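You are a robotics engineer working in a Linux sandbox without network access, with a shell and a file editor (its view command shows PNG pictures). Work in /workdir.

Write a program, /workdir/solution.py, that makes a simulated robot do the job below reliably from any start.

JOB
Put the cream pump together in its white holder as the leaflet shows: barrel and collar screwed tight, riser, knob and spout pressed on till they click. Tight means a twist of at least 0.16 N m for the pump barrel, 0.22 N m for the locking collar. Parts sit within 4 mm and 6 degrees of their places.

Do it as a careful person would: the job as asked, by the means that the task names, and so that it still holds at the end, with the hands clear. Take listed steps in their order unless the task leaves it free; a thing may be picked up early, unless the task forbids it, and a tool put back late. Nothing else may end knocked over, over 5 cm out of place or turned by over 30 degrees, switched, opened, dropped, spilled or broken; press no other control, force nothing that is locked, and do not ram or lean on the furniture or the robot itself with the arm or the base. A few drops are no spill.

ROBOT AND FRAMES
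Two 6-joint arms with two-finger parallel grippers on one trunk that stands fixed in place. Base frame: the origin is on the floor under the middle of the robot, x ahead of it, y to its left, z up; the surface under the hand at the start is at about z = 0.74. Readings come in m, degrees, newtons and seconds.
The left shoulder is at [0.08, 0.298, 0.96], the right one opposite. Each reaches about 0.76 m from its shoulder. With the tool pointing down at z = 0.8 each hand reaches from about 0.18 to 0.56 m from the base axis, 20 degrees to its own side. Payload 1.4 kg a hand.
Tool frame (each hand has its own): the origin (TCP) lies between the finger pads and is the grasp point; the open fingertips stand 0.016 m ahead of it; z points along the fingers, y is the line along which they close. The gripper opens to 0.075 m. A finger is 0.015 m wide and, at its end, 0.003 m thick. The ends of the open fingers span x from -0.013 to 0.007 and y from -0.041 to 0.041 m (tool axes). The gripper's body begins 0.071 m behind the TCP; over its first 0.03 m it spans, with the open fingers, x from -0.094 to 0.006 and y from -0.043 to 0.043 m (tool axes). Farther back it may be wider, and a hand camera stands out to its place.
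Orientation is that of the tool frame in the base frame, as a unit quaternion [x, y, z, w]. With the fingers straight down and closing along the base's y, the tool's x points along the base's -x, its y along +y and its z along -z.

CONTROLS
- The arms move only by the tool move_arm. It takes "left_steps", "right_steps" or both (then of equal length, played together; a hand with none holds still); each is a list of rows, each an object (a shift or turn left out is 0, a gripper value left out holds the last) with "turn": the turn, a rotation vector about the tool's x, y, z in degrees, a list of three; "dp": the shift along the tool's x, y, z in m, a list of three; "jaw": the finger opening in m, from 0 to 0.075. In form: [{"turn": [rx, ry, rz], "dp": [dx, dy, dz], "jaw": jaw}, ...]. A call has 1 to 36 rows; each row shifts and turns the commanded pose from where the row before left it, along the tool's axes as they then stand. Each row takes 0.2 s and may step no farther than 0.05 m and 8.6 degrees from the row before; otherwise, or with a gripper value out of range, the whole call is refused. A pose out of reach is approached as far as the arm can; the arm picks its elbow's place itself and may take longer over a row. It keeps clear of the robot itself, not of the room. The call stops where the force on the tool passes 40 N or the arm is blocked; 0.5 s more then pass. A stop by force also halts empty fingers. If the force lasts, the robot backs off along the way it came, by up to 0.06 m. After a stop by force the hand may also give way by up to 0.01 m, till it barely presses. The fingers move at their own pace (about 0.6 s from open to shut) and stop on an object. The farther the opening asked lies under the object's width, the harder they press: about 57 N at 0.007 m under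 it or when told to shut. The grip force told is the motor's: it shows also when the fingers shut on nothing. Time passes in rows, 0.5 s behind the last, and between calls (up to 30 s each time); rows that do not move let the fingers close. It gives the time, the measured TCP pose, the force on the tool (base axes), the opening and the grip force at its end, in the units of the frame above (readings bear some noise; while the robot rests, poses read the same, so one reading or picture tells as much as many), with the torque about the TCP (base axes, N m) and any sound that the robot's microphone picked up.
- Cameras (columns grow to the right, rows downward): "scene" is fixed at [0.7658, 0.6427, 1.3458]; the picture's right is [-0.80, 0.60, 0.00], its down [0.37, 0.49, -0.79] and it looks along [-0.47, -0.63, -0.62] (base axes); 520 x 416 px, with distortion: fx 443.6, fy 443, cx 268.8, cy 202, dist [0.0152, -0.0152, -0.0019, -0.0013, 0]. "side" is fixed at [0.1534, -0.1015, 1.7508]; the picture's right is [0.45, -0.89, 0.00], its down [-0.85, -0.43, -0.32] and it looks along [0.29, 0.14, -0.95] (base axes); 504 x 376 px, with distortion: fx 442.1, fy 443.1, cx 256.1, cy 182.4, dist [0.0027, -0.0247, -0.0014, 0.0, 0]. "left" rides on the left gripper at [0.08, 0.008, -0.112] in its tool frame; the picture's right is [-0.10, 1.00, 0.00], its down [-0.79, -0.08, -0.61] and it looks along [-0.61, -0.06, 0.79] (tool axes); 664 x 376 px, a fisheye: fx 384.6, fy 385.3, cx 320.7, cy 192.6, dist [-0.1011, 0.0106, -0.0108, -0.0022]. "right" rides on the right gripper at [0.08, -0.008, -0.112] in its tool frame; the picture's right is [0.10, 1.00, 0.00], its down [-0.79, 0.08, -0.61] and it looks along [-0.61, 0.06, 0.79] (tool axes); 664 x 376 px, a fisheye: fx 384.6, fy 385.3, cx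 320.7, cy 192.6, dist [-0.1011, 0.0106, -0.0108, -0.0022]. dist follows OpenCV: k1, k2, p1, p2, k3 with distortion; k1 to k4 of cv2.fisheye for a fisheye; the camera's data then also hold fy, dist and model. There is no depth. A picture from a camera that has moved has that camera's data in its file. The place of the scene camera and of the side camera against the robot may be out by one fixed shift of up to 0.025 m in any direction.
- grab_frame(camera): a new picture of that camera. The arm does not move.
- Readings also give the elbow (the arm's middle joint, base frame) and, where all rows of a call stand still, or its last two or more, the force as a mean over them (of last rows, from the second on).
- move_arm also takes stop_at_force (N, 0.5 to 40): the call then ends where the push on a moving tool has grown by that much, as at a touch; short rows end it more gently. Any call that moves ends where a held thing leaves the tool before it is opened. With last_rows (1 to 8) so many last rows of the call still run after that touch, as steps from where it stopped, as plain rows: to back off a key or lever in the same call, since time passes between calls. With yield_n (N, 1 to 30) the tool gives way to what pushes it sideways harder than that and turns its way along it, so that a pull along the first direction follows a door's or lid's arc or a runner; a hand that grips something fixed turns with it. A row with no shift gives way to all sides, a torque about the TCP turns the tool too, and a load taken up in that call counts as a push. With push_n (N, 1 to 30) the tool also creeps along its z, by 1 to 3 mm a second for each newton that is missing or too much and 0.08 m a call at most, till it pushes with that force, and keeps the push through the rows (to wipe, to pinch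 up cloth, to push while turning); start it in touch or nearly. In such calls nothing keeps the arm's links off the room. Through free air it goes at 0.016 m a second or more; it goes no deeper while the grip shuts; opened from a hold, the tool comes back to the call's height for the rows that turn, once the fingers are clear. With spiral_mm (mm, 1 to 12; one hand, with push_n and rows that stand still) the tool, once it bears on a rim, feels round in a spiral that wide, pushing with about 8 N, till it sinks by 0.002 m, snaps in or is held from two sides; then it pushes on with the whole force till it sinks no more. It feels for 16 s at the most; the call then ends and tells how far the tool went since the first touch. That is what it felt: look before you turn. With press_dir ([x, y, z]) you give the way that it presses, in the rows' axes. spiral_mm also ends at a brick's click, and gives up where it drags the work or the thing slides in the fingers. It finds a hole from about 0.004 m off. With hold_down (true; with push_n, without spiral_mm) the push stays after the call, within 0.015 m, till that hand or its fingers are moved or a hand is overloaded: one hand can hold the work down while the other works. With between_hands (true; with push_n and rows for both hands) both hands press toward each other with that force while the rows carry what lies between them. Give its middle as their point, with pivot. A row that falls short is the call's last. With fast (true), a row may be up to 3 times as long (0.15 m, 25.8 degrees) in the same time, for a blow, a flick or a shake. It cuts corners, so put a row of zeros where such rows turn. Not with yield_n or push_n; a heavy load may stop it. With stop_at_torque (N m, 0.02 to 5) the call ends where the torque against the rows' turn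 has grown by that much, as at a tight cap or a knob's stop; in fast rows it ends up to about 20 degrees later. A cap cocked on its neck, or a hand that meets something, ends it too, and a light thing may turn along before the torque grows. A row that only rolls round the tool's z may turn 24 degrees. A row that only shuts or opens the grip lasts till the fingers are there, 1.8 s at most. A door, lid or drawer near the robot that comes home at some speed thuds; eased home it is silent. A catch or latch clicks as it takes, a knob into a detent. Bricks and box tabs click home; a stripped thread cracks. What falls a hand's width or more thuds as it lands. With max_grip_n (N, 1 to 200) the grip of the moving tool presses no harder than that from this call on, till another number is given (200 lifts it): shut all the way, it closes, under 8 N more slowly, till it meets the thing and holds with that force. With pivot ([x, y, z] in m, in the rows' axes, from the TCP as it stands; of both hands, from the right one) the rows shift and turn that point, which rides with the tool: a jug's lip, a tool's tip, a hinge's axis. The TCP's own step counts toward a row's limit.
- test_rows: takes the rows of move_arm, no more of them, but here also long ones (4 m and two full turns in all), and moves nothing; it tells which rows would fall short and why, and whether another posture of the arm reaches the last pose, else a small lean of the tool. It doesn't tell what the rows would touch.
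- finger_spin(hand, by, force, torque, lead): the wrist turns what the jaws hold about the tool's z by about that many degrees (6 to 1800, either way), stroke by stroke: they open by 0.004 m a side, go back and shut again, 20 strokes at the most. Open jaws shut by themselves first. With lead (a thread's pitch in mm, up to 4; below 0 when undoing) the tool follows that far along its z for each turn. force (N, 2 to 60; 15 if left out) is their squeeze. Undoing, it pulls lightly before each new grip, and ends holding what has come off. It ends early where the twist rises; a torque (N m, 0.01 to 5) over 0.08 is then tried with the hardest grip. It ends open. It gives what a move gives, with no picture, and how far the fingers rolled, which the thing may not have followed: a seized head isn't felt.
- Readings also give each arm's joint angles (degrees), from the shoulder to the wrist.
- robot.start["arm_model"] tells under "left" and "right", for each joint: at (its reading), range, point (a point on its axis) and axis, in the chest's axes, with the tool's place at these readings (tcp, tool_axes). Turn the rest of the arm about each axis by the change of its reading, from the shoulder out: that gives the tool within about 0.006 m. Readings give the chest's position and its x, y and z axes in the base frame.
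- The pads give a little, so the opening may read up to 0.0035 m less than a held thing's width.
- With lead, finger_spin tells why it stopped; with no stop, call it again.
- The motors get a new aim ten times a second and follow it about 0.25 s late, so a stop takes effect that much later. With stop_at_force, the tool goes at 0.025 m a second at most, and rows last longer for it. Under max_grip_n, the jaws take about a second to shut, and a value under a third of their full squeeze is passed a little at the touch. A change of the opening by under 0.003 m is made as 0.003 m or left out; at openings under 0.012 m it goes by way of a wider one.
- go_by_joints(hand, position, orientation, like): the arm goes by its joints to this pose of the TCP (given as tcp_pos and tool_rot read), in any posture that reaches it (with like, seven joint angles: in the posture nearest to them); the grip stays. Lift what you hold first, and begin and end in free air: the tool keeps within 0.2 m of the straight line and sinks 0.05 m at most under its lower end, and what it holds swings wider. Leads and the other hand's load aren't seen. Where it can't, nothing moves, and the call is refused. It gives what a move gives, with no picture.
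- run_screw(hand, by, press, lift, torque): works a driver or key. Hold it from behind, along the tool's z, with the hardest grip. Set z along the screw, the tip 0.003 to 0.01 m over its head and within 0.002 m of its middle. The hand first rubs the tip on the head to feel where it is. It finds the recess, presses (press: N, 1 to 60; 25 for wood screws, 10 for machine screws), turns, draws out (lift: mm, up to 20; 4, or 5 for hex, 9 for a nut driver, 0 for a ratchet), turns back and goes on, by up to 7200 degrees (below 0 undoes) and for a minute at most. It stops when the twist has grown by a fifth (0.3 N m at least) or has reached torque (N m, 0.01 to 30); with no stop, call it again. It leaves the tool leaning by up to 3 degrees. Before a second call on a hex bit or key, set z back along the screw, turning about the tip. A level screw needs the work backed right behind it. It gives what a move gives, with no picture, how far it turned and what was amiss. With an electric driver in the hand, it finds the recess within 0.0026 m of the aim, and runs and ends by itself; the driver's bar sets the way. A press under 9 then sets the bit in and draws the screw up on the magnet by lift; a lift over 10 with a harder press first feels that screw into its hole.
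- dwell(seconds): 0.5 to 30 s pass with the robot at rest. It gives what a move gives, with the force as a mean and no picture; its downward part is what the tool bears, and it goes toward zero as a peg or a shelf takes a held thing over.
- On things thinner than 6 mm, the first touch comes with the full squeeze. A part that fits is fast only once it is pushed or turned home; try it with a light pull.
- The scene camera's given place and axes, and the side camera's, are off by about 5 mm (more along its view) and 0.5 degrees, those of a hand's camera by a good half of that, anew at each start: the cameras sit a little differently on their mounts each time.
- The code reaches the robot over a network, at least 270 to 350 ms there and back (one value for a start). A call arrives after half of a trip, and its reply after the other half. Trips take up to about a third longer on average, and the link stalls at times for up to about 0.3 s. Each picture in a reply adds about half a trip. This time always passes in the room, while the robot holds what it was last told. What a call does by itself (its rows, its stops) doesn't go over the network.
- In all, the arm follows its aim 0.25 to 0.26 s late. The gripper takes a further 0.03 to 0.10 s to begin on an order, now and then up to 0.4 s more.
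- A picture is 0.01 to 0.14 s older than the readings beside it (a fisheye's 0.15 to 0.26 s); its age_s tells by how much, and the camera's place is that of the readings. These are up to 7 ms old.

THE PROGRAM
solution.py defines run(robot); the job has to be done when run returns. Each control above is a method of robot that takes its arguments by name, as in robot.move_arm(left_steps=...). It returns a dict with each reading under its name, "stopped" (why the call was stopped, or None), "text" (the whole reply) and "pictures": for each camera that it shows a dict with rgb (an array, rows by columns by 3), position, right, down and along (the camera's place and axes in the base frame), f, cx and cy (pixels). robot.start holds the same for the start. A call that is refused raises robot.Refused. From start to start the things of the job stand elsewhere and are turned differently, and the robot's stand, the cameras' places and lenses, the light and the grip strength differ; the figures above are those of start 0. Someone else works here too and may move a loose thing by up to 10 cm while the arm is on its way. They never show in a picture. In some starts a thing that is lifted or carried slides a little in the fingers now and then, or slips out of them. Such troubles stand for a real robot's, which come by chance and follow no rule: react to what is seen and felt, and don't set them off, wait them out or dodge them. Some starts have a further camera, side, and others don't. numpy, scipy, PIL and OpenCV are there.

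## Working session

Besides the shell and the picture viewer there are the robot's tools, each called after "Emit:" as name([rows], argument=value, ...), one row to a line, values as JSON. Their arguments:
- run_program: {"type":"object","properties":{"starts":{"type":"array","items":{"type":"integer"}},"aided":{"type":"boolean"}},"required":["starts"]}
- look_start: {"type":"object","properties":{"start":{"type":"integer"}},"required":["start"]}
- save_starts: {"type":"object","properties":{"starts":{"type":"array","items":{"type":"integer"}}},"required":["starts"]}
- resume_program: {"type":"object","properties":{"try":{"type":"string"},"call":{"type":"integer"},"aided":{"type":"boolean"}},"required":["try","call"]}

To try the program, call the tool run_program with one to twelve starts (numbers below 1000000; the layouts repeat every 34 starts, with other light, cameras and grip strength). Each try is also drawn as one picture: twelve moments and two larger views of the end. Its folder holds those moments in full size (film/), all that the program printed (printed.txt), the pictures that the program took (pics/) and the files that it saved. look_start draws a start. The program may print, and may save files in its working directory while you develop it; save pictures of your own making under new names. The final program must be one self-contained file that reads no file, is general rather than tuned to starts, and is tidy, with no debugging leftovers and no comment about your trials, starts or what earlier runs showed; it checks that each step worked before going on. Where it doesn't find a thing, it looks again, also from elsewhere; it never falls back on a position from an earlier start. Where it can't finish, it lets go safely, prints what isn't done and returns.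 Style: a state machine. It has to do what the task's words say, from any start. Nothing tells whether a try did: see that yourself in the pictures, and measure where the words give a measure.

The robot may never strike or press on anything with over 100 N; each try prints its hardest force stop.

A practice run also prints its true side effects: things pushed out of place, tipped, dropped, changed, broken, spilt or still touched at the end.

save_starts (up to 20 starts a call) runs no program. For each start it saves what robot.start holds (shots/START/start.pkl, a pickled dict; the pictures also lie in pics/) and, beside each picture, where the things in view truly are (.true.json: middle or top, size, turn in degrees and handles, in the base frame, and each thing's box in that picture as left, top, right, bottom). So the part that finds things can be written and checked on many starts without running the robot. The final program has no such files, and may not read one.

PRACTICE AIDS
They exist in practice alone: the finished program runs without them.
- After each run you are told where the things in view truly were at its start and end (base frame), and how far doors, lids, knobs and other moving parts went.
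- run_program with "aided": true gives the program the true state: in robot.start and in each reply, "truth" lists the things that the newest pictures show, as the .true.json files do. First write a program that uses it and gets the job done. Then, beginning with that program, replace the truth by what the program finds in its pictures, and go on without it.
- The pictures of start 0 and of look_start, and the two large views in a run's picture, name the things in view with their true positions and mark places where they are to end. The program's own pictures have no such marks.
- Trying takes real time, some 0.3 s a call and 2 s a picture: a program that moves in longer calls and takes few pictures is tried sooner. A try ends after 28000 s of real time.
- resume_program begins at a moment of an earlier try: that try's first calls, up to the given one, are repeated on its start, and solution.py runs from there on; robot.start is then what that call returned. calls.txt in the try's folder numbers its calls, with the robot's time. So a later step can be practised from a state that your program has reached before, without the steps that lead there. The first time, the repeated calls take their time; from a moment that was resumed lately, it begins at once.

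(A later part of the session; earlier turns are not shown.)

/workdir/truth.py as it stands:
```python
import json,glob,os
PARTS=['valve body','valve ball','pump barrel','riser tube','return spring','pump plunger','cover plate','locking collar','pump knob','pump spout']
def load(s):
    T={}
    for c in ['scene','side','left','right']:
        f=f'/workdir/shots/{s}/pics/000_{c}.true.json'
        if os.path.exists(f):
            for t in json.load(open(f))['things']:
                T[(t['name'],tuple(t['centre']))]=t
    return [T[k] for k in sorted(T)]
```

View /workdir/tmp/scene0.png

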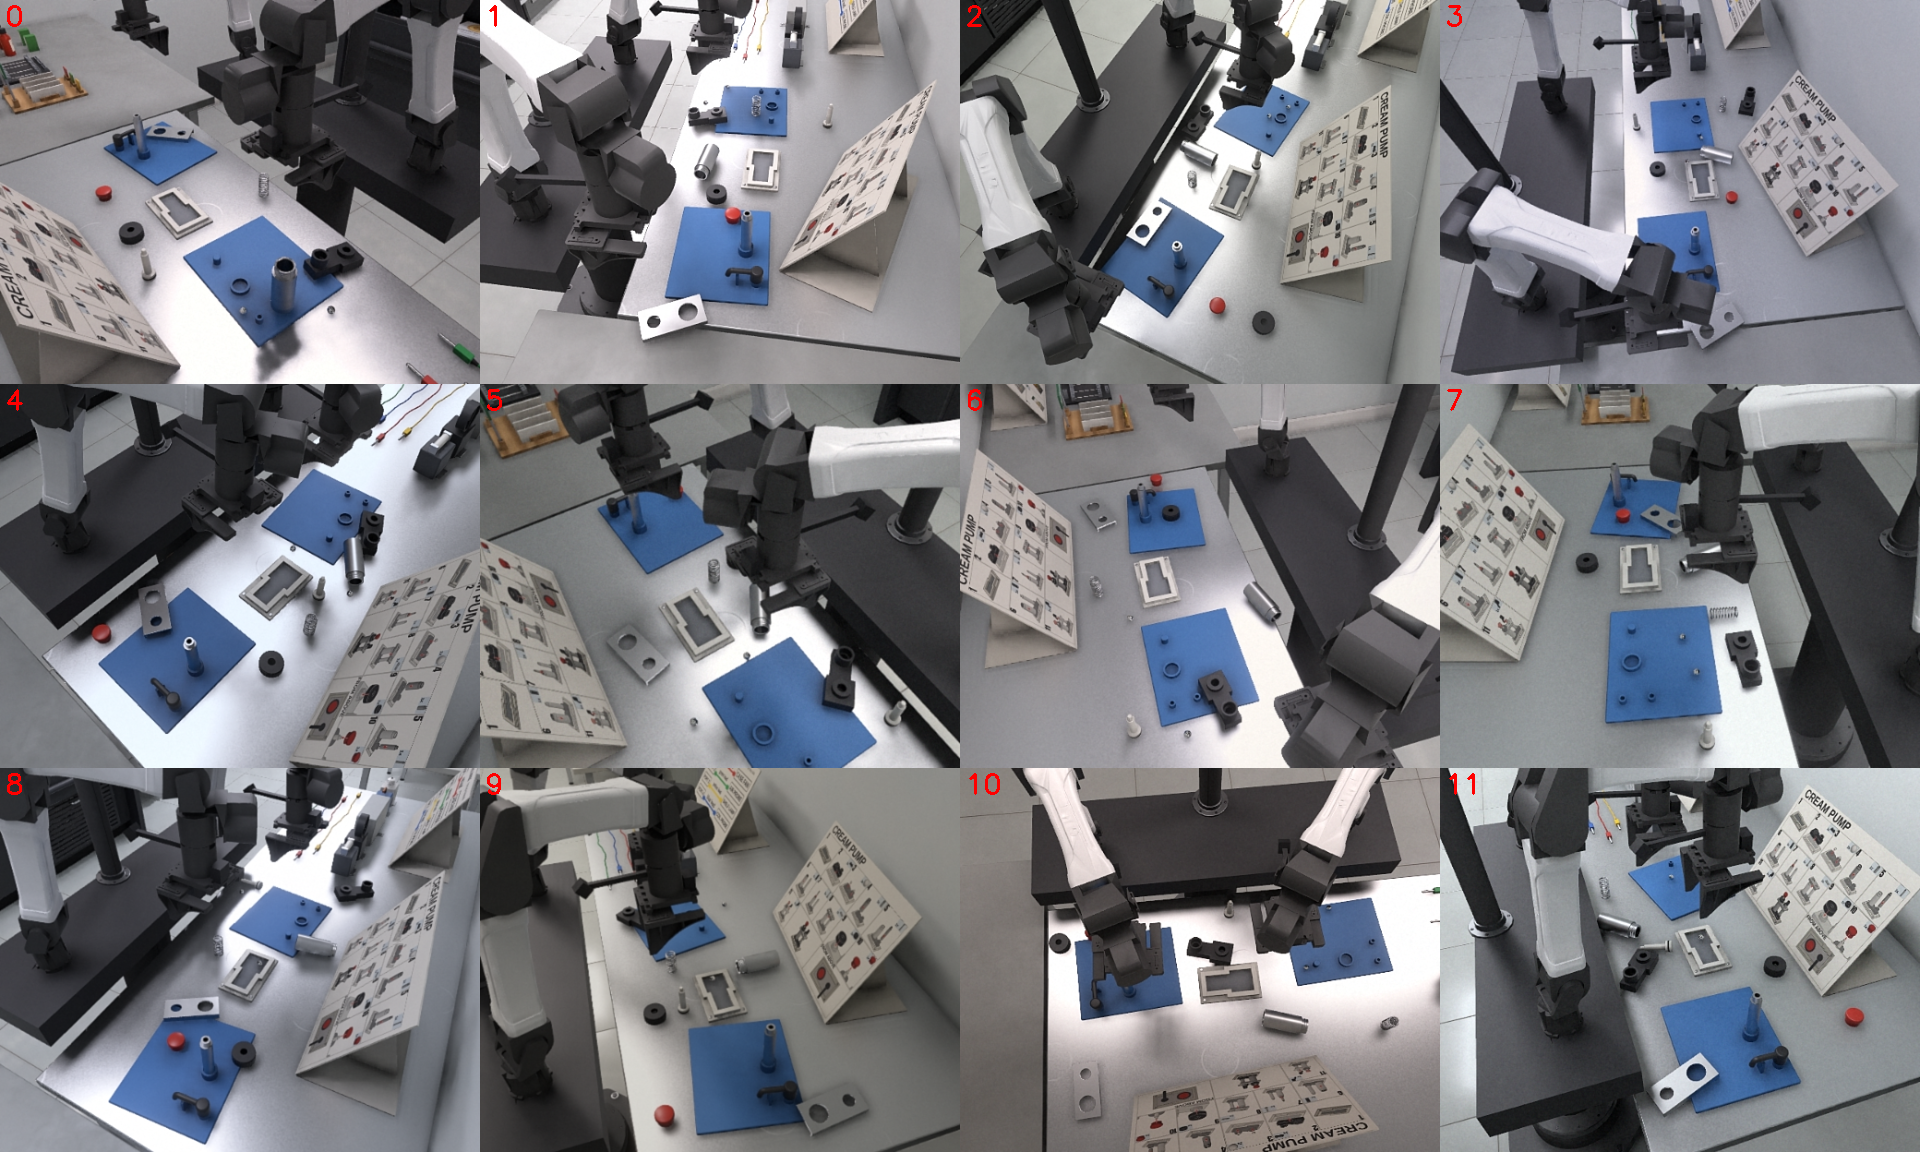

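```bash
cd /workdir; which gcc g++ cc clang tcc make; python3 --version; python3 -c "
import importlib
for m in ['numba','torch','sklearn','skimage','matplotlib','mujoco','cffi']:
    try: importlib.import_module(m); print(m,'yes')
    except Exception as e: print(m,'no')
import cv2; print([l for l in cv2.getBuildInformation().splitlines() if 'To be built' in l])
"; lscpu | grep -E 'Model name|Flags' | cut -c1-900
cat > solution.py <<'E'
import numpy as np, pickle
from scipy.spatial.transform import Rotation as Rot
DOWN=np.diag([-1.,1,-1])
def run(robot):
    st=robot.start
    cmd={h:(np.array(st[h+'_tcp_pos']),Rot.from_quat(st[h+'_tool_rot']).as_matrix()) for h in('left','right')}
    log=[]
    def go(h,p,R):
        p0,R0=cmd[h]; p=np.array(p,float)
        rv=Rot.from_matrix(R0.T@R).as_rotvec()
        n=int(max(1,np.ceil(np.linalg.norm(p-p0)/0.03),np.ceil(np.degrees(np.linalg.norm(rv))/7)))
        rows=[];Rc=R0
        for i in range(n):
            rows.append({'dp':(Rc.T@(p-p0)/n).tolist(),'turn':np.degrees(rv/n).tolist()})
            Rc=Rc@Rot.from_rotvec(rv/n).as_matrix()
        r=robot.move_arm(**{h+'_steps':rows})
        cmd[h]=(p,R)
        print('goal',h,p.round(4),Rot.from_matrix(R).as_quat().round(3)); print(r['text']); print(list(r.keys()),list(r.get('pictures',{}).keys()))
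        return r
    def look(c):
        r=robot.grab_frame(camera=c); print(r['text']); print(list(r.keys()))
        return r
    Ry=lambda a:Rot.from_euler('y',a,degrees=True).as_matrix()
    Rz=lambda a:Rot.from_euler('z',a,degrees=True).as_matrix()
    go('left',[0.45,0.05,1.0],Rz(-15)@Ry(-30)@DOWN); look('left')
    go('left',[0.58,0.12,1.0],Rz(-5)@Ry(-25)@DOWN); look('left')
    go('left',[0.60,0.0,1.0],Rz(-5)@Ry(-25)@DOWN); look('left')
    go('left',[0.60,0.0,0.92],Rz(-5)@Ry(-25)@DOWN); look('left')
    go('left',[0.58,0.12,0.92],Rz(-5)@Ry(-25)@DOWN); look('left')
E
```

```text
Python 3.13.15
numba no
torch no
sklearn no
skimage no
matplotlib no
mujoco yes
cffi no
['    To be built:                 calib3d core dnn features2d flann gapi highgui imgcodecs imgproc ml objdetect photo python3 stitching video videoio']which: no gcc in (/usr/local/sbin:/usr/local/bin:/usr/sbin:/usr/bin:/sbin:/bin)
which: no g++ in (/usr/local/sbin:/usr/local/bin:/usr/sbin:/usr/bin:/sbin:/bin)
which: no cc in (/usr/local/sbin:/usr/local/bin:/usr/sbin:/usr/bin:/sbin:/bin)
which: no clang in (/usr/local/sbin:/usr/local/bin:/usr/sbin:/usr/bin:/sbin:/bin)
which: no tcc in (/usr/local/sbin:/usr/local/bin:/usr/sbin:/usr/bin:/sbin:/bin)
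which: no make in (/usr/local/sbin:/usr/local/bin:/usr/sbin:/usr/bin:/sbin:/bin)
bash: lscpu: command not found
```

Emit:
run_program(starts=[0], aided=true)

```text
start 0: the program ran to its end; ended at 11 s after 10 calls; force stops 0; side effects: none; picture: runs/003_start0/film.png
truly, at the start (base frame, m): valve body middle [0.329, 0.316, 0.767], turned -8.0 degrees; valve ball middle [0.53, 0.302, 0.755], turned 159.0 degrees; valve ball middle [0.406, 0.387, 0.747], turned 130.0 degrees; return spring middle [0.296, 0.065, 0.767], turned -22.0 degrees; pump plunger middle [0.62, 0.127, 0.777], turned 12.0 degrees; cover plate middle [0.347, -0.291, 0.754], turned 133.0 degrees; pump barrel middle [0.465, 0.327, 0.798], turned -75.0 degrees; riser tube middle [0.452, -0.24, 0.808], turned -81.0 degrees; locking collar middle [0.6, 0.008, 0.75], turned -3.0 degrees; pump knob middle [0.596, -0.149, 0.752], turned 122.0 degrees; pump spout middle [0.465, -0.313, 0.779], turned -81.0 degrees; drying board middle [0.448, 0.245, 0.752], turned -90.0 degrees; drying board middle [0.403, -0.248, 0.76], turned -81.0 degrees; red plug middle [0.384, 0.558, 0.747], turned -90.0 degrees; green plug middle [0.3, 0.558, 0.747], turned -90.0 degrees; yellow price ticket middle [0.45, -0.729, 0.77], turned -90.0 degrees
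truly, at the end (base frame, m): valve body middle [0.329, 0.316, 0.767], turned -8.0 degrees; valve ball middle [0.53, 0.302, 0.755], turned 159.0 degrees; valve ball middle [0.406, 0.387, 0.747], turned 130.0 degrees; return spring middle [0.296, 0.065, 0.767], turned -22.0 degrees; pump plunger middle [0.62, 0.127, 0.777], turned 12.0 degrees; cover plate middle [0.347, -0.291, 0.754], turned 133.0 degrees; pump barrel middle [0.465, 0.327, 0.798], turned -75.0 degrees; riser tube middle [0.452, -0.24, 0.808], turned -81.0 degrees; locking collar middle [0.6, 0.008, 0.75], turned -3.0 degrees; pump knob middle [0.596, -0.149, 0.752], turned 122.0 degrees; pump spout middle [0.465, -0.313, 0.779], turned -81.0 degrees; drying board middle [0.448, 0.245, 0.752], turned -90.0 degrees; leaflet middle [0.77, 0.115, 0.873], turned -86.0 degrees; drying board middle [0.403, -0.248, 0.76], turned -81.0 degrees; red plug middle [0.384, 0.558, 0.747], turned -90.0 degrees; yellow price ticket middle [0.45, -0.729, 0.77], turned -90.0 degrees
73, -0.015, 0.223]
left_force: [9.2, -5.0, 2.4]
left_wrist_torque: [0.01, 0.1, 0.05]
left_finger_gap: 0.075
left_finger_force: 0.0
left_joint angles: [23.4, 46.2, 0.0, 55.3, 53.6, 96.8, 14.4]
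left_elbow: [0.253, 0.216, 1.143]
right_tcp_pos: [0.2923, -0.4075, 0.9585]
right_tool_rot: [0.003, 1.0, -0.003, -0.003]
right_force: [0.2, 0.6, -0.4]
right_wrist_torque: [0.01, -0.01, -0.04]
right_finger_gap: 0.075
right_finger_force: 0.0
right_joint angles: [-21.0, 5.8, 0.0, 103.5, 70.9, 90.5, -20.8]
right_elbow: [0.1041, -0.317, 1.2232]
left joints allow a turn about the tool's z of: [130.0, -100.0]
chest position: [0.0001, 0.0, 0.96]
chest axes: [[1.0, 0.0, 0.0], [0.0, 1.0, 0.0], [0.0, 0.0, 1.0]]
['stopped', 'text', 'time_s', 'left_tcp_pos', 'left_tool_rot', 'left_force', 'left_wrist_torque', 'left_finger_gap', 'left_finger_force', 'left_joint angles', 'left_elbow', 'right_tcp_pos', 'right_tool_rot', 'right_force', 'right_wrist_torque', 'right_finger_gap', 'right_finger_force', 'right_joint angles', 'right_elbow', "left joints allow a turn about the tool's z of", 'chest position', 'chest axes', 'truth', 'pictures'] []
taken
['stopped', 'text', 'taken', 'truth', 'pictures']
goal left [0.58 0.12 0.92] [ 0.043  0.975 -0.009  0.216]
time_s: 10.2
left_tcp_pos: [0.5332, 0.2209, 0.917]
left_tool_rot: [0.064, 0.972, -0.015, 0.224]
left_force: [8.5, -1.6, 1.3]
left_wrist_torque: [0.03, 0.08, 0.12]
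left_finger_gap: 0.075
left_finger_force: 0.0
left_joint angles: [9.7, 33.0, 0.0, 77.3, 43.8, 91.0, 2.0]
left_elbow: [0.2218, 0.272, 1.181]
right_tcp_pos: [0.2924, -0.4075, 0.9585]
right_tool_rot: [0.003, 1.0, -0.003, -0.003]
right_force: [0.2, -0.6, 0.6]
right_wrist_torque: [-0.04, -0.01, 0.02]
right_finger_gap: 0.075
right_finger_force: 0.1
right_joint angles: [-21.0, 5.8, 0.0, 103.5, 70.9, 90.5, -20.8]
right_elbow: [0.1041, -0.317, 1.2232]
left joints allow a turn about the tool's z of: [120.0, -120.0]
chest position: [0.0001, 0.0, 0.96]
chest axes: [[1.0, 0.0, 0.0], [0.0, 1.0, 0.0], [0.0, 0.0, 1.0]]
['stopped', 'text', 'time_s', 'left_tcp_pos', 'left_tool_rot', 'left_force', 'left_wrist_torque', 'left_finger_gap', 'left_finger_force', 'left_joint angles', 'left_elbow', 'right_tcp_pos', 'right_tool_rot', 'right_force', 'right_wrist_torque', 'right_finger_gap', 'right_finger_force', 'right_joint angles', 'right_elbow', "left joints allow a turn about the tool's z of", 'chest position', 'chest axes', 'truth', 'pictures'] []
taken
['stopped', 'text', 'taken', 'truth', 'pictures']
```

```bash
cd /workdir; ls runs runs/003_start0 runs/003_start0/*/; grep -E '^goal|left_tcp|left_tool|left_force|time_s|stop|short|left_joint' runs/003_start0/printed.txt | cut -c1-200; cat runs/003_start0/calls.txt | cut -c1-300; cat runs/003_start0/pics/*left.json
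```

```text
runs:
003_start0

runs/003_start0:
calls.txt
film
film.png
pics
printed.txt
solution.py

runs/003_start0/film/:
00_0s.png
01_0s.png
02_0s.png
03_6s.png
04_6s.png
05_6s.png
06_6s.png
07_6s.png
08_6s.png
09_11s.png
10_11s.png
11_11s.png

runs/003_start0/pics/:
000_left.json
000_left.png
000_right.json
000_right.png
000_scene.json
000_scene.png
000_side.json
000_side.png
002_left.json
002_left.png
004_left.json
004_left.png
007_left.json
007_left.png
009_left.json
009_left.png
011_left.json
011_left.png
goal left [0.45 0.05 1.  ] [ 0.126  0.958 -0.034  0.257]
time_s: 2.3
left_tcp_pos: [0.4498, 0.0512, 0.9998]
left_tool_rot: [0.128, 0.958, -0.036, 0.254]
left_force: [-7.5, 4.9, -3.6]
left_joint angles: [34.3, 26.0, 0.0, 70.1, 55.6, 99.2, 16.8]
['stopped', 'text', 'time_s', 'left_tcp_pos', 'left_tool_rot', 'left_force', 'left_wrist_torque', 'left_finger_gap', 'left_finger_force', 'left_joint angles', 'left_elbow', 'right_tcp_pos', 'right_too
['stopped', 'text', 'taken', 'truth', 'pictures']
goal left [0.58 0.12 1.  ] [ 0.043  0.975 -0.009  0.216]
time_s: 4.4
left_tcp_pos: [0.5464, 0.1032, 0.998]
left_tool_rot: [0.064, 0.971, -0.016, 0.231]
left_force: [-2.8, 0.4, 0.4]
left_joint angles: [23.1, 56.6, 0.0, 16.8, 80.7, 96.9, 14.0]
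left hand out of reach, approached as far as the arm can: row 4 (row 4: the arm can't take that pose from this posture; short by 0.01 m and 1.0 degrees)
['stopped', 'text', 'time_s', 'left_tcp_pos', 'left_tool_rot', 'left_force', 'left_wrist_torque', 'left_finger_gap', 'left_finger_force', 'left_joint angles', 'left_elbow', 'left hand out of reach, ap
['stopped', 'text', 'taken', 'truth', 'pictures']
goal left [0.6 0.  1. ] [ 0.043  0.975 -0.009  0.216]
time_s: 6.0
left_tcp_pos: [0.545, 0.1004, 0.9975]
left_tool_rot: [0.066, 0.971, -0.016, 0.23]
left_force: [-1.8, -0.1, 0.5]
left_joint angles: [23.4, 56.9, 0.0, 16.2, 81.1, 96.9, 14.1]
left hand out of reach, approached as far as the arm can: row 1 (row 1: the arm can't take that pose from this posture; short by 0.022 m and 0.0 degrees)
['stopped', 'text', 'time_s', 'left_tcp_pos', 'left_tool_rot', 'left_force', 'left_wrist_torque', 'left_finger_gap', 'left_finger_force', 'left_joint angles', 'left_elbow', 'left hand out of reach, ap
['stopped', 'text', 'taken', 'truth', 'pictures']
goal left [0.6  0.   0.92] [ 0.043  0.975 -0.009  0.216]
time_s: 7.9
left_tcp_pos: [0.5454, 0.0996, 0.9166]
left_tool_rot: [0.063, 0.973, -0.015, 0.223]
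left_force: [9.2, -5.0, 2.4]
left_joint angles: [23.4, 46.2, 0.0, 55.3, 53.6, 96.8, 14.4]
['stopped', 'text', 'time_s', 'left_tcp_pos', 'left_tool_rot', 'left_force', 'left_wrist_torque', 'left_finger_gap', 'left_finger_force', 'left_joint angles', 'left_elbow', 'right_tcp_pos', 'right_too
['stopped', 'text', 'taken', 'truth', 'pictures']
goal left [0.58 0.12 0.92] [ 0.043  0.975 -0.009  0.216]
time_s: 10.2
left_tcp_pos: [0.5332, 0.2209, 0.917]
left_tool_rot: [0.064, 0.972, -0.015, 0.224]
left_force: [8.5, -1.6, 1.3]
left_joint angles: [9.7, 33.0, 0.0, 77.3, 43.8, 91.0, 2.0]
['stopped', 'text', 'time_s', 'left_tcp_pos', 'left_tool_rot', 'left_force', 'left_wrist_torque', 'left_finger_gap', 'left_finger_force', 'left_joint angles', 'left_elbow', 'right_tcp_pos', 'right_too
['stopped', 'text', 'taken', 'truth', 'pictures']
1 2.3 s move_arm
2 2.6 s grab_frame
3 4.4 s move_arm
4 4.8 s grab_frame
5 6.0 s move_arm
6 6.3 s grab_frame
7 7.9 s move_arm
8 8.2 s grab_frame
9 10.2 s move_arm
10 10.5 s grab_frame
{"position": [0.286, 0.2766, 1.0696], "right": [0.0999, 0.995, 0.0026], "down": [0.7836, -0.0803, 0.616], "along": [0.6131, -0.0595, -0.7877], "f": 384.6, "cx": 320.7, "cy": 192.6, "fy": 385.3, "dist": [-0.1011, 0.0106, -0.0108, -0.0022], "model": "fisheye", "age_s": 0.232}{"position": [0.3312, 0.0911, 1.057], "right": [0.3437, 0.938, 0.045], "down": [0.3485, -0.172, 0.9214], "along": [0.872, -0.301, -0.3861], "f": 384.6, "cx": 320.7, "cy": 192.6, "fy": 385.3, "dist": [-0.1011, 0.0106, -0.0108, -0.0022], "model": "fisheye", "age_s": 0.226}{"position": [0.4268, 0.127, 1.0613], "right": [0.2158, 0.9755, 0.0425], "down": [0.4146, -0.1309, 0.9005], "along": [0.8841, -0.1768, -0.4326], "f": 384.6, "cx": 320.7, "cy": 192.6, "fy": 385.3, "dist": [-0.1011, 0.0106, -0.0108, -0.0022],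 "model": "fisheye", "age_s": 0.244}{"position": [0.4257, 0.125, 1.0612], "right": [0.2201, 0.9746, 0.0425], "down": [0.4155, -0.1331, 0.8998], "along": [0.8825, -0.1804, -0.4343], "f": 384.6, "cx": 320.7, "cy": 192.6, "fy": 385.3, "dist": [-0.1011, 0.0106, -0.0108, -0.0022], "model": "fisheye", "age_s": 0.229}{"position": [0.4269, 0.1233, 0.9821], "right": [0.2164, 0.9755, 0.0409], "down": [0.4304, -0.133, 0.8928], "along": [0.8763, -0.1756, -0.4487], "f": 384.6, "cx": 320.7, "cy": 192.6, "fy": 385.3, "dist": [-0.1011, 0.0106, -0.0108, -0.0022], "model": "fisheye", "age_s": 0.248}{"position": [0.4145, 0.2443, 0.9823], "right": [0.2155, 0.9755, 0.0433], "down": [0.4285, -0.1343, 0.8935], "along": [0.8774, -0.1739, -0.447], "f": 384.6, "cx": 320.7, "cy": 192.6, "fy": 385.3, "dist": [-0.1011, 0.0106, -0.0108, -0.0022], "model": "fisheye", "age_s": 0.242}
```

```bash
cd /workdir; python3 - <<'E'
import cv2,numpy as np
ims=[cv2.imread(f'runs/003_start0/pics/{n}_left.png') for n in ['004','009']]
cv2.imwrite('tmp/a.png',cv2.resize(np.vstack(ims),None,fx=2,fy=2,interpolation=cv2.INTER_CUBIC))
E
```

```text
(no output)
```

View /workdir/tmp/a.png

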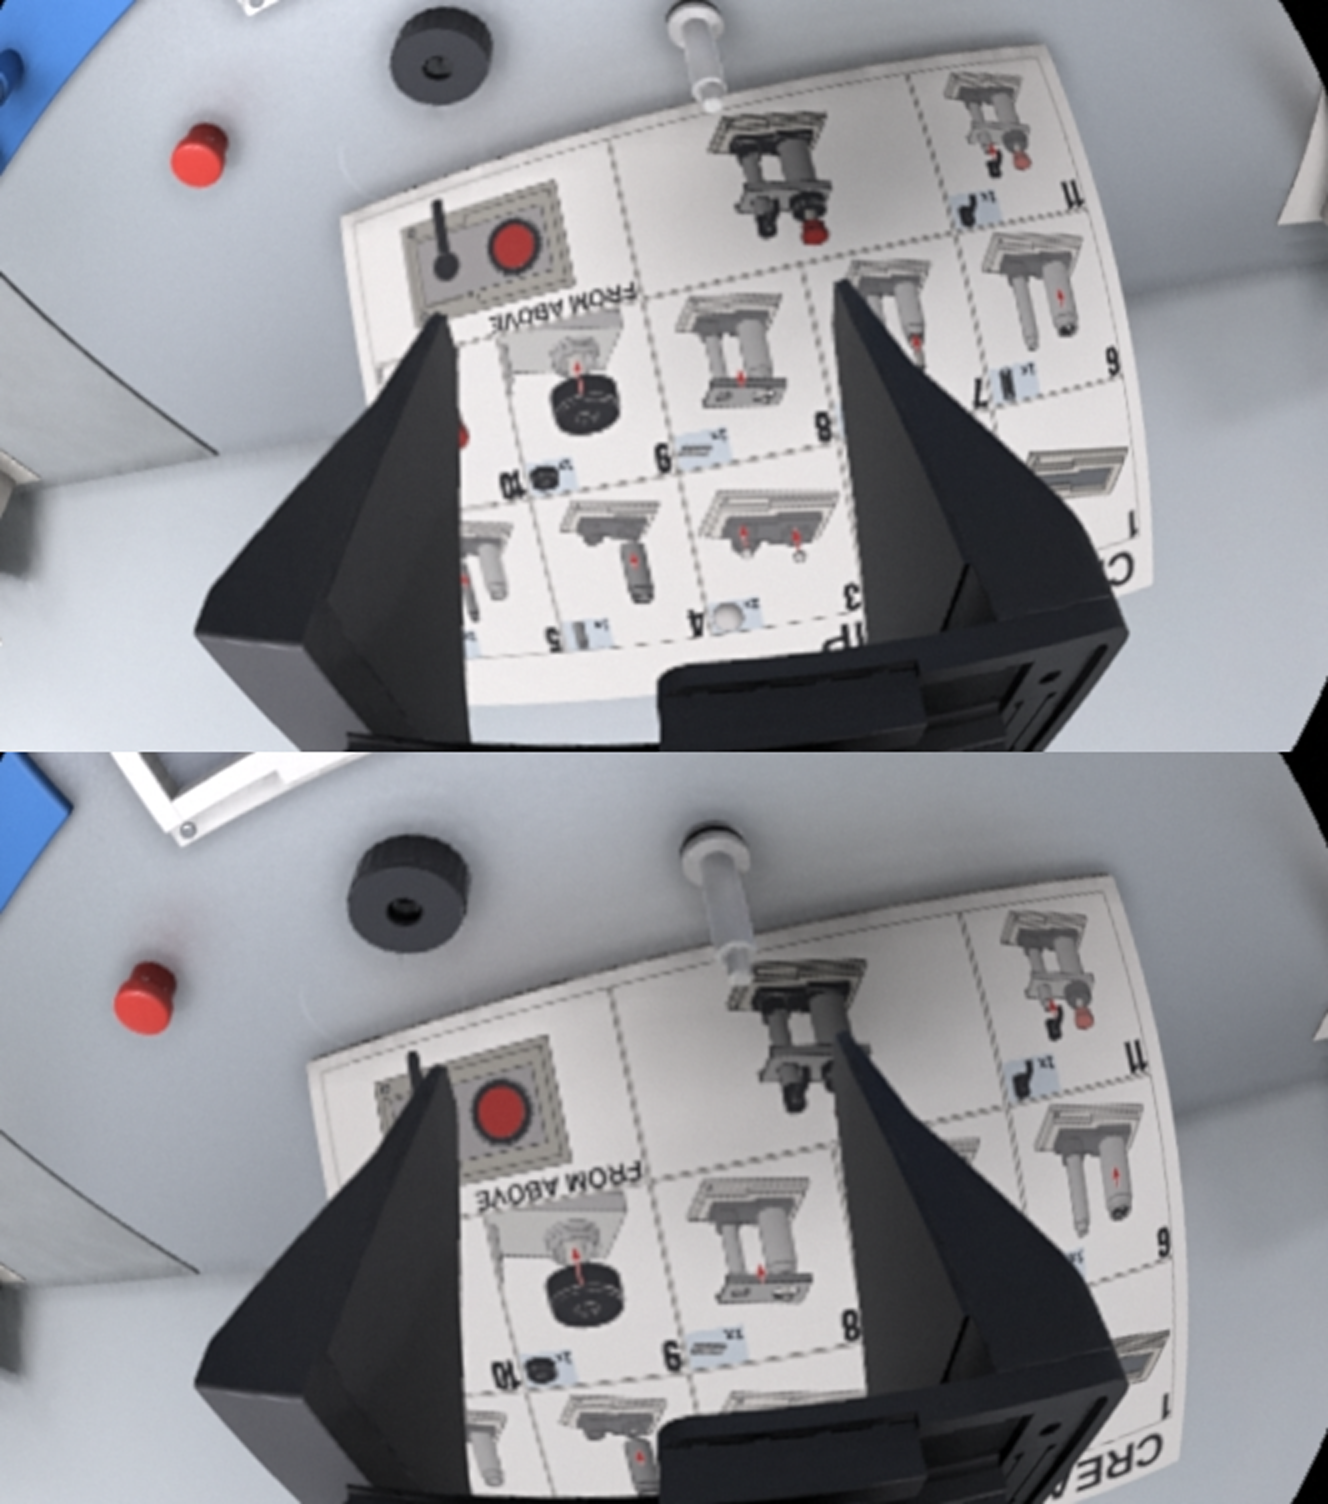

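```bash
cd /workdir
cat > kin.py <<'E'
import numpy as np, pickle
from scipy.spatial.transform import Rotation as Rot
def rot(axis,ang):
    a=np.asarray(axis,float); a=a/np.linalg.norm(a)
    K=np.array([[0,-a[2],a[1]],[a[2],0,-a[0]],[-a[1],a[0],0]])
    return np.eye(3)+np.sin(ang)*K+(1-np.cos(ang))*K@K
def zero_model(m):
    idx=[0,1,3,4,5,6]
    P=[np.array(m['point'][i]) for i in idx]; A=[np.array(m['axis'][i]) for i in idx]
    at=np.radians([m['at'][i] for i in idx])
    R=np.eye(3); t=np.zeros(3); out=[]
    for p,a,q in zip(P,A,at):
        out.append((R@p+t,R@a))
        Rj=rot(a,-q); t=R@(p-Rj@p)+t; R=R@Rj
    return out,R@np.array(m['tcp'])+t,R@np.array(m['tool_axes']).T
if __name__=='__main__':
    np.set_printoptions(precision=4,suppress=True)
    for s in (0,1,5,20):
        d=pickle.load(open(f'shots/{s}/start.pkl','rb'))
        print(s,d['chest position'])
        for h in('left','right'):
            J,p,R=zero_model(d['arm_model'][h])
            print(h,[ (a.round(4).tolist(),b.round(3).tolist()) for a,b in J],p,R.round(3).tolist())
    print(set(tuple(pickle.load(open(f'shots/{s}/start.pkl','rb'))['chest position']) for s in range(34)))
E
python3 kin.py
```

```text
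0 [0.0001, 0.0, 0.96]
left [([0.06, 0.3, -0.0409], [0.0, 0.0, -1.0]), ([0.08, 0.3, 0.0], [0.0, 1.0, 0.0]), ([0.08, 0.3, 0.264], [0.0, 1.0, -0.0]), ([0.02, 0.2999, 0.509], [0.0, 1.0, 0.0]), ([-0.0195, 0.3, 0.5831], [-1.0, 0.0, 0.0]), ([0.0201, 0.2647, 0.5831], [-0.0, 1.0, 0.0])] [0.064  0.1337 0.5831] [[1.0, -0.0, 0.0], [-0.0, -0.0, -1.0], [0.0, 1.0, -0.0]]
right [([0.06, -0.3, -0.0409], [0.0, 0.0, 1.0]), ([0.08, -0.2999, 0.0], [0.0, 1.0, 0.0]), ([0.08, -0.3, 0.264], [0.0, 1.0, -0.0]), ([0.0199, -0.2999, 0.509], [0.0, 1.0, 0.0]), ([-0.0196, -0.2999, 0.5831], [1.0, -0.0, 0.0]), ([0.0199, -0.2647, 0.5832], [0.0, 1.0, 0.0])] [ 0.0639 -0.1337  0.5832] [[1.0, 0.0, 0.0], [-0.0, 0.0, 1.0], [0.0, -1.0, 0.0]]
1 [0.0, 0.0002, 0.96]
left [([0.06, 0.3, -0.0409], [0.0, 0.0, -1.0]), ([0.08, 0.3, 0.0], [-0.0, 1.0, 0.0]), ([0.08, 0.2999, 0.264], [-0.0, 1.0, 0.0]), ([0.0201, 0.2999, 0.509], [-0.0, 1.0, 0.0]), ([-0.0194, 0.3, 0.583], [-1.0, -0.0, 0.0]), ([0.0201, 0.2646, 0.583], [-0.0, 1.0, -0.0])] [0.0641 0.1337 0.5831] [[1.0, 0.0, 0.0], [0.0, 0.0, -1.0], [-0.0, 1.0, 0.0]]
right [([0.06, -0.3, -0.0409], [0.0, 0.0, 1.0]), ([0.0801, -0.3, 0.0], [-0.0, 1.0, 0.0]), ([0.08, -0.2999, 0.264], [-0.0, 1.0, -0.0]), ([0.02, -0.3, 0.5089], [-0.0, 1.0, 0.0]), ([-0.0195, -0.3, 0.5829], [1.0, 0.0, -0.0]), ([0.02, -0.2647, 0.583], [-0.0, 1.0, -0.0])] [ 0.064  -0.1337  0.5829] [[1.0, -0.0, -0.0], [0.0, -0.0, 1.0], [-0.0, -1.0, -0.0]]
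5 [-0.0, 0.0, 0.9599]
left [([0.06, 0.3, -0.0409], [0.0, 0.0, -1.0]), ([0.08, 0.3, 0.0], [0.0, 1.0, 0.0]), ([0.08, 0.3, 0.2639], [0.0, 1.0, 0.0]), ([0.02, 0.3, 0.509], [0.0, 1.0, -0.0]), ([-0.0195, 0.3, 0.583], [-1.0, 0.0, 0.0]), ([0.02, 0.2647, 0.5829], [0.0, 1.0, -0.0])] [0.064  0.1337 0.5829] [[1.0, 0.0, -0.0], [-0.0, 0.0, -1.0], [-0.0, 1.0, 0.0]]
right [([0.06, -0.3, -0.0409], [0.0, 0.0, 1.0]), ([0.08, -0.3, 0.0], [0.0, 1.0, 0.0]), ([0.08, -0.3, 0.264], [0.0, 1.0, 0.0]), ([0.02, -0.3, 0.509], [0.0, 1.0, -0.0]), ([-0.0195, -0.3, 0.583], [1.0, -0.0, -0.0]), ([0.02, -0.2647, 0.583], [0.0, 1.0, 0.0])] [ 0.0641 -0.1337  0.5831] [[1.0, -0.0, 0.0], [-0.0, 0.0, 1.0], [-0.0, -1.0, 0.0]]
20 [-0.0001, -0.0, 0.9599]
left [([0.06, 0.3, -0.0409], [0.0, 0.0, -1.0]), ([0.08, 0.3, 0.0], [0.0, 1.0, 0.0]), ([0.08, 0.3, 0.264], [0.0, 1.0, 0.0]), ([0.02, 0.3, 0.509], [0.0, 1.0, -0.0]), ([-0.0195, 0.3, 0.5829], [-1.0, 0.0, -0.0]), ([0.02, 0.2646, 0.583], [-0.0, 1.0, -0.0])] [0.064  0.1336 0.583 ] [[1.0, -0.0, 0.0], [-0.0, 0.0, -1.0], [0.0, 1.0, 0.0]]
right [([0.06, -0.3, -0.0409], [0.0, 0.0, 1.0]), ([0.08, -0.3, 0.0], [0.0, 1.0, 0.0]), ([0.08, -0.2999, 0.264], [0.0, 1.0, -0.0]), ([0.02, -0.3, 0.509], [0.0, 1.0, -0.0]), ([-0.0194, -0.3, 0.5831], [1.0, -0.0, -0.0]), ([0.02, -0.2647, 0.5831], [0.0, 1.0, 0.0])] [ 0.0641 -0.1336  0.5831] [[1.0, -0.0, 0.0], [-0.0, -0.0, 1.0], [-0.0, -1.0, 0.0]]
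{(-0.0002, 0.0, 0.9599), (-0.0001, -0.0, 0.9599), (0.0001, 0.0001, 0.96), (-0.0, -0.0001, 0.96), (-0.0001, -0.0001, 0.96), (0.0001, 0.0, 0.9601), (-0.0, 0.0, 0.9599), (0.0001, 0.0001, 0.9599), (0.0, -0.0001, 0.9599), (0.0, 0.0002, 0.96), (0.0001, 0.0, 0.96), (-0.0001, 0.0, 0.9597), (-0.0, 0.0001, 0.96), (-0.0001, -0.0001, 0.9598), (0.0001, 0.0, 0.9599), (-0.0001, 0.0001, 0.96), (0.0002, 0.0001, 0.96), (0.0, 0.0001, 0.9599), (-0.0, -0.0, 0.9601), (0.0001, 0.0, 0.9598), (-0.0001, -0.0, 0.96), (-0.0001, -0.0002, 0.9598), (-0.0001, -0.0001, 0.9601), (-0.0, 0.0, 0.96)}
```

```bash
cd /workdir; mkdir -p dev; cat > dev/base.py <<'E'
import numpy as np, cv2, pickle
from scipy.spatial.transform import Rotation as Rot
def Rx(a): c,s=np.cos(a),np.sin(a); return np.array([[1,0,0],[0,c,-s],[0,s,c]])
def Ry(a): c,s=np.cos(a),np.sin(a); return np.array([[c,0,s],[0,1,0],[-s,0,c]])
def Rz(a): c,s=np.cos(a),np.sin(a); return np.array([[c,-s,0],[s,c,0],[0,0,1]])
def T(R=None,p=None):
    M=np.eye(4)
    if R is not None: M[:3,:3]=R
    if p is not None: M[:3,3]=p
    return M
def inv(M): return T(M[:3,:3].T,-M[:3,:3].T@M[:3,3])
def expm(v): return cv2.Rodrigues(np.asarray(v,float))[0]
def logm(R): return Rot.from_matrix(R).as_rotvec()
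rad=np.radians; deg=np.degrees
SIDE={'left':1,'right':-1}
L1,L2,A2,L3,L4,X4=0.264,np.hypot(0.06,0.245),np.arctan2(0.06,0.245),0.0741,0.1663,0.044
LO=rad([-148,-88,14,-88,-88,-118]); HI=rad([148,118,175,88,88,118])
def fk(h,q):
    a,q2,q3,q4,b,r=q; phi=q2+q3+q4
    u=0.02+L1*np.sin(q2)+L2*np.sin(q2+q3-A2)+L3*np.sin(phi); w=L1*np.cos(q2)+L2*np.cos(q2+q3-A2)+L3*np.cos(phi)
    R=Rz(a)@Ry(phi)@Rx(b)@Rz(r)
    return T(R,np.array([0.06+u*np.cos(a),0.3*SIDE[h]+u*np.sin(a),0.96+w])+R@[X4,0,L4])
def ik(h,M):
    W=M[:3,3]-M[:3,:3]@[X4,0,L4]-[0.06,0.3*SIDE[h],0.96]
    a=np.arctan2(W[1],W[0]); N=Rz(-a)@M[:3,:3]
    b=-np.arcsin(N[1,2]); phi=np.arctan2(N[0,2],N[2,2])%(2*np.pi); r=np.arctan2(N[1,0],N[1,1])
    u=np.hypot(W[0],W[1])-0.02-L3*np.sin(phi); w=W[2]-L3*np.cos(phi)
    c=(u*u+w*w-L1*L1-L2*L2)/(2*L1*L2)
    if abs(c)>1: return None
    e=np.arccos(c); q2=np.arctan2(u,w)-np.arctan2(L2*np.sin(e),L1+L2*c); q3=e+A2
    return np.array([a,q2,q3,phi-q2-q3,b,r])
def ok(q,m=3): return q is not None and (q>LO+rad(m)).all() and (q<HI-rad(m)).all()
def jq(h,j):
    j=rad(j); s=SIDE[h]
    return np.array([-s*j[0],j[1],j[3],j[4],-s*(j[5]-np.pi/2),-s*j[6]])
def pose_of(r,h): return T(Rot.from_quat(r[h+'_tool_rot']).as_matrix(),r[h+'_tcp_pos'])
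def campose(p): 
    R=np.array([p['right'],p['down'],p['along']],float).T; u,_,v=np.linalg.svd(R); return T(u@v,p['position'])
def camrel(h):
    s=SIDE[h]; R=np.array([[-0.10*s,1,0],[-0.79,-0.08*s,-0.61],[-0.61,-0.06*s,0.79]]).T; u,_,v=np.linalg.svd(R)
    return T(u@v,[0.08,0.008*s,-0.112])
def project(p,X):
    "camera-frame points to pixels"
    X=np.atleast_2d(X); k=p['dist']
    if p['model']=='fisheye':
        r=np.hypot(X[:,0],X[:,1])+1e-12; t=np.arctan2(r,X[:,2]); t2=np.minimum(t*t,1.3)
        d=t*(1+t2*(k[0]+t2*(k[1]+t2*(k[2]+t2*k[3]))))/r
        return np.c_[p['f']*X[:,0]*d+p['cx'],p['fy']*X[:,1]*d+p['cy']]
    x,y=X[:,0]/X[:,2],X[:,1]/X[:,2]; r2=np.minimum(x*x+y*y,1.5); d=1+r2*(k[0]+r2*(k[1]+r2*k[4]))
    return np.c_[p['f']*(x*d+2*k[2]*x*y+k[3]*(r2+2*x*x))+p['cx'],p['fy']*(y*d+k[2]*(r2+2*y*y)+2*k[3]*x*y)+p['cy']]
def unproject(p,uv):
    uv=np.atleast_2d(uv).astype(float); k=p['dist']
    x,y=(uv[:,0]-p['cx'])/p['f'],(uv[:,1]-p['cy'])/p['fy']
    if p['model']=='fisheye':
        d=np.hypot(x,y)+1e-12; t=d.copy()
        for _ in range(12): t2=np.minimum(t*t,1.3); t=d/(1+t2*(k[0]+t2*(k[1]+t2*(k[2]+t2*k[3]))))
        return np.c_[x/d*np.sin(t),y/d*np.sin(t),np.cos(t)]
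    q=cv2.undistortPoints(np.c_[x,y][:,None],np.eye(3),np.array(k))[:,0]; q=np.c_[q,np.ones(len(q))]
    return q/np.linalg.norm(q,axis=1)[:,None]
def app(M,X): return np.asarray(X,float)@M[:3,:3].T+M[:3,3]
HANDPTS=np.array([[0,.041,.016],[0,-.041,.016],[-.094,.06,-.07],[-.094,-.06,-.07],[.006,.06,-.07],[.006,-.06,-.07],[.1,0,-.1],[-.11,0,-.14],[-.044,0,-.24]])
class Ex:
    def __init__(s,robot):
        s.robot=robot; s.r=robot.start; s.log=[]
    def pose(s,h): return pose_of(s.r,h)
    def rows(s,h,Ms,start=None):
        M=s.pose(h) if start is None else start; out=[]
        for N in Ms:
            D=inv(M)@N; out.append({'dp':D[:3,3].tolist(),'turn':deg(logm(D[:3,:3])).tolist()}); M=N
        return out
    def call(s,name,**k):
        s.r=getattr(s.robot,name)(**k)
        extra=[l for l in s.r['text'].splitlines() if not l.startswith(('left_','right_','chest','time_s','left joints','right joints'))]
        if extra or s.r['stopped']: print(name,s.r['stopped'],extra)
        return s.r
    def goq(s,h,q,**k):
        q0=ik(h,s.pose(h)); n=2
        while True:
            Ms=[fk(h,q0+(q-q0)*(i+1)/n) for i in range(n)]; R=s.rows(h,Ms)
            if max(np.linalg.norm(r['dp']) for r in R)<0.04 and max(np.linalg.norm(r['turn']) for r in R)<8: break
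            n+=1
        for i in range(0,n,36): s.call('move_arm',**{h+'_steps':R[i:i+36]},**k)
    def line(s,h,M,step=0.02,jaw=None,**k):
        A=s.pose(h); rv=logm(A[:3,:3].T@M[:3,:3]); d=M[:3,3]-A[:3,3]
        n=int(max(1,np.ceil(np.linalg.norm(d)/step),np.ceil(deg(np.linalg.norm(rv))/7)))
        R=s.rows(h,[T(A[:3,:3]@expm(rv*(i+1)/n),A[:3,3]+d*(i+1)/n) for i in range(n)])
        if jaw is not None: R[0]['jaw']=jaw
        for i in range(0,n,36): s.call('move_arm',**{h+'_steps':R[i:i+36]},**k)
    def look(s,c,tag=None):
        g=s.robot.grab_frame(camera=c); p=g['pictures'][c]
        s.log.append(dict(cam=c,pic=p,truth=g.get('truth'),r={k:v for k,v in s.r.items() if k not in('pictures','truth')},tag=tag))
        return p
    def save(s): pickle.dump(s.log,open('log.pkl','wb'))
def aim(h,target,dist,az,el,spin,uv=(320,110),pic=None):
    "tool pose so that the target appears at pixel uv; az/el: viewing direction"
    d=np.array([np.cos(el)*np.cos(az),np.cos(el)*np.sin(az),-np.sin(el)])
    right=np.array([-np.sin(az),np.cos(az),0]); Rv=np.c_[right,np.cross(d,right),d]@Rz(spin)
    ray=unproject(pic,[uv])[0]; ax=np.cross(ray,[0,0,1.]); Rc=Rv@expm(ax/np.linalg.norm(ax)*np.arccos(ray[2]))
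    return T(Rc,np.asarray(target)-dist*d)@inv(camrel(h))
E
cat > dev/e1.py <<'E'
def run(robot):
    ex=Ex(robot); rng=np.random.default_rng(1)
    tr=robot.start['truth']; tr=tr['things'] if isinstance(tr,dict) else tr
    B=sorted([np.array(t['centre']) for t in tr if t['name']=='drying board'],key=lambda c:-c[1])
    for h,b in zip(('left','right'),B):
        s=SIDE[h]; other='right' if h=='left' else 'left'
        ex.goq(other,np.array([-s*0.6,0.1,1.7,1.2,0,0]))
        pic=robot.start['pictures'][h]; Q=[]
        while len(Q)<30:
            tgt=b if len(Q)<18 else (B[0]+B[1])/2
            M=aim(h,[tgt[0],tgt[1],0.75],rng.uniform(0.2,0.4),rng.uniform(-2,2),rad(rng.uniform(35,88)),rng.uniform(-0.6,0.6),(rng.uniform(280,360),rng.uniform(80,130)),pic)
            q=ik(h,M); P=app(M,HANDPTS)
            if ok(q,6) and q[2]>0.5 and P[:,2].min()>(0.89 if len(Q)<18 else 0.84) and P[:,0].max()<0.56 and P[:,0].min()>0.15: Q.append(q)
        for q in Q:
            q0=ik(h,ex.pose(h))
            low=min(app(fk(h,q0+(q-q0)*t),HANDPTS)[:,2].min() for t in np.linspace(0,1,12))
            if low<0.89:
                ex.goq(h,q0-[0,0.3,0,0,0,0]); ex.goq(h,q-[0,0.3,0,0,0,0])
            ex.goq(h,q); ex.call('dwell',seconds=0.5); ex.look(h,q)
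            e=inv(fk(h,q))@ex.pose(h); print(h,deg(q).round(0),(e[:3,3]*1000).round(1),deg(logm(e[:3,:3])).round(1),ex.r[h+'_force'])
        ex.goq(h,ik(h,ex.pose(h))-[0,0.3,0,0,0,0])
    ex.save()
E
cat dev/base.py dev/e1.py > solution.py; python3 - <<'E'
import sys; sys.path.insert(0,'dev')
from base import *
d=pickle.load(open('shots/5/start.pkl','rb'))
for h in SIDE:
    q=jq(h,d[h+'_joint angles']); print(fk(h,q)[:3,3],d[h+'_tcp_pos'],deg(ik(h,pose_of(d,h))).round(1),deg(q))
    print((inv(pose_of(d,h))@campose(d['pictures'][h])).round(4)); print(camrel(h).round(4))
print([ (pickle.load(open(f'shots/{s}/start.pkl','rb'))['pictures']['left']['f'],pickle.load(open(f'shots/{s}/start.pkl','rb'))['pictures']['left']['cx']) for s in range(5)])
E
```

```text
[0.27195949 0.0364313  0.95880718] [0.2721, 0.0365, 0.9586] [-45.9  20.9  84.5  74.2  -0.2 -45.6] [-46.   20.8  84.6  74.2  -0.3 -45.7]
[[-9.580e-02 -7.862e-01 -6.105e-01  8.020e-02]
 [ 9.954e-01 -7.590e-02 -5.850e-02  7.500e-03]
 [-4.000e-04 -6.133e-01  7.898e-01 -1.114e-01]
 [ 0.000e+00  0.000e+00  0.000e+00  1.000e+00]]
[[-9.960e-02 -7.876e-01 -6.081e-01  8.000e-02]
 [ 9.950e-01 -7.930e-02 -6.030e-02  8.000e-03]
 [-7.000e-04 -6.111e-01  7.915e-01 -1.120e-01]
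 [ 0.000e+00  0.000e+00  0.000e+00  1.000e+00]]
[ 0.34761355 -0.24919808  0.98155862] [0.3474, -0.249, 0.9816] [ 8.7 13.6 88.9 77.2 -0.2  8.4] [ 8.6 13.6 88.9 77.2 -0.3  8.3]
[[ 0.0975 -0.7871 -0.6091  0.0796]
 [ 0.9952  0.0759  0.0612 -0.009 ]
 [-0.0019 -0.6122  0.7907 -0.112 ]
 [ 0.      0.      0.      1.    ]]
[[ 9.960e-02 -7.876e-01 -6.081e-01  8.000e-02]
 [ 9.950e-01  7.930e-02  6.030e-02 -8.000e-03]
 [ 7.000e-04 -6.111e-01  7.915e-01 -1.120e-01]
 [ 0.000e+00  0.000e+00  0.000e+00  1.000e+00]]
[(384.6, 320.7), (384.6, 320.7), (384.6, 320.7), (384.6, 320.7), (384.6, 320.7)]
```

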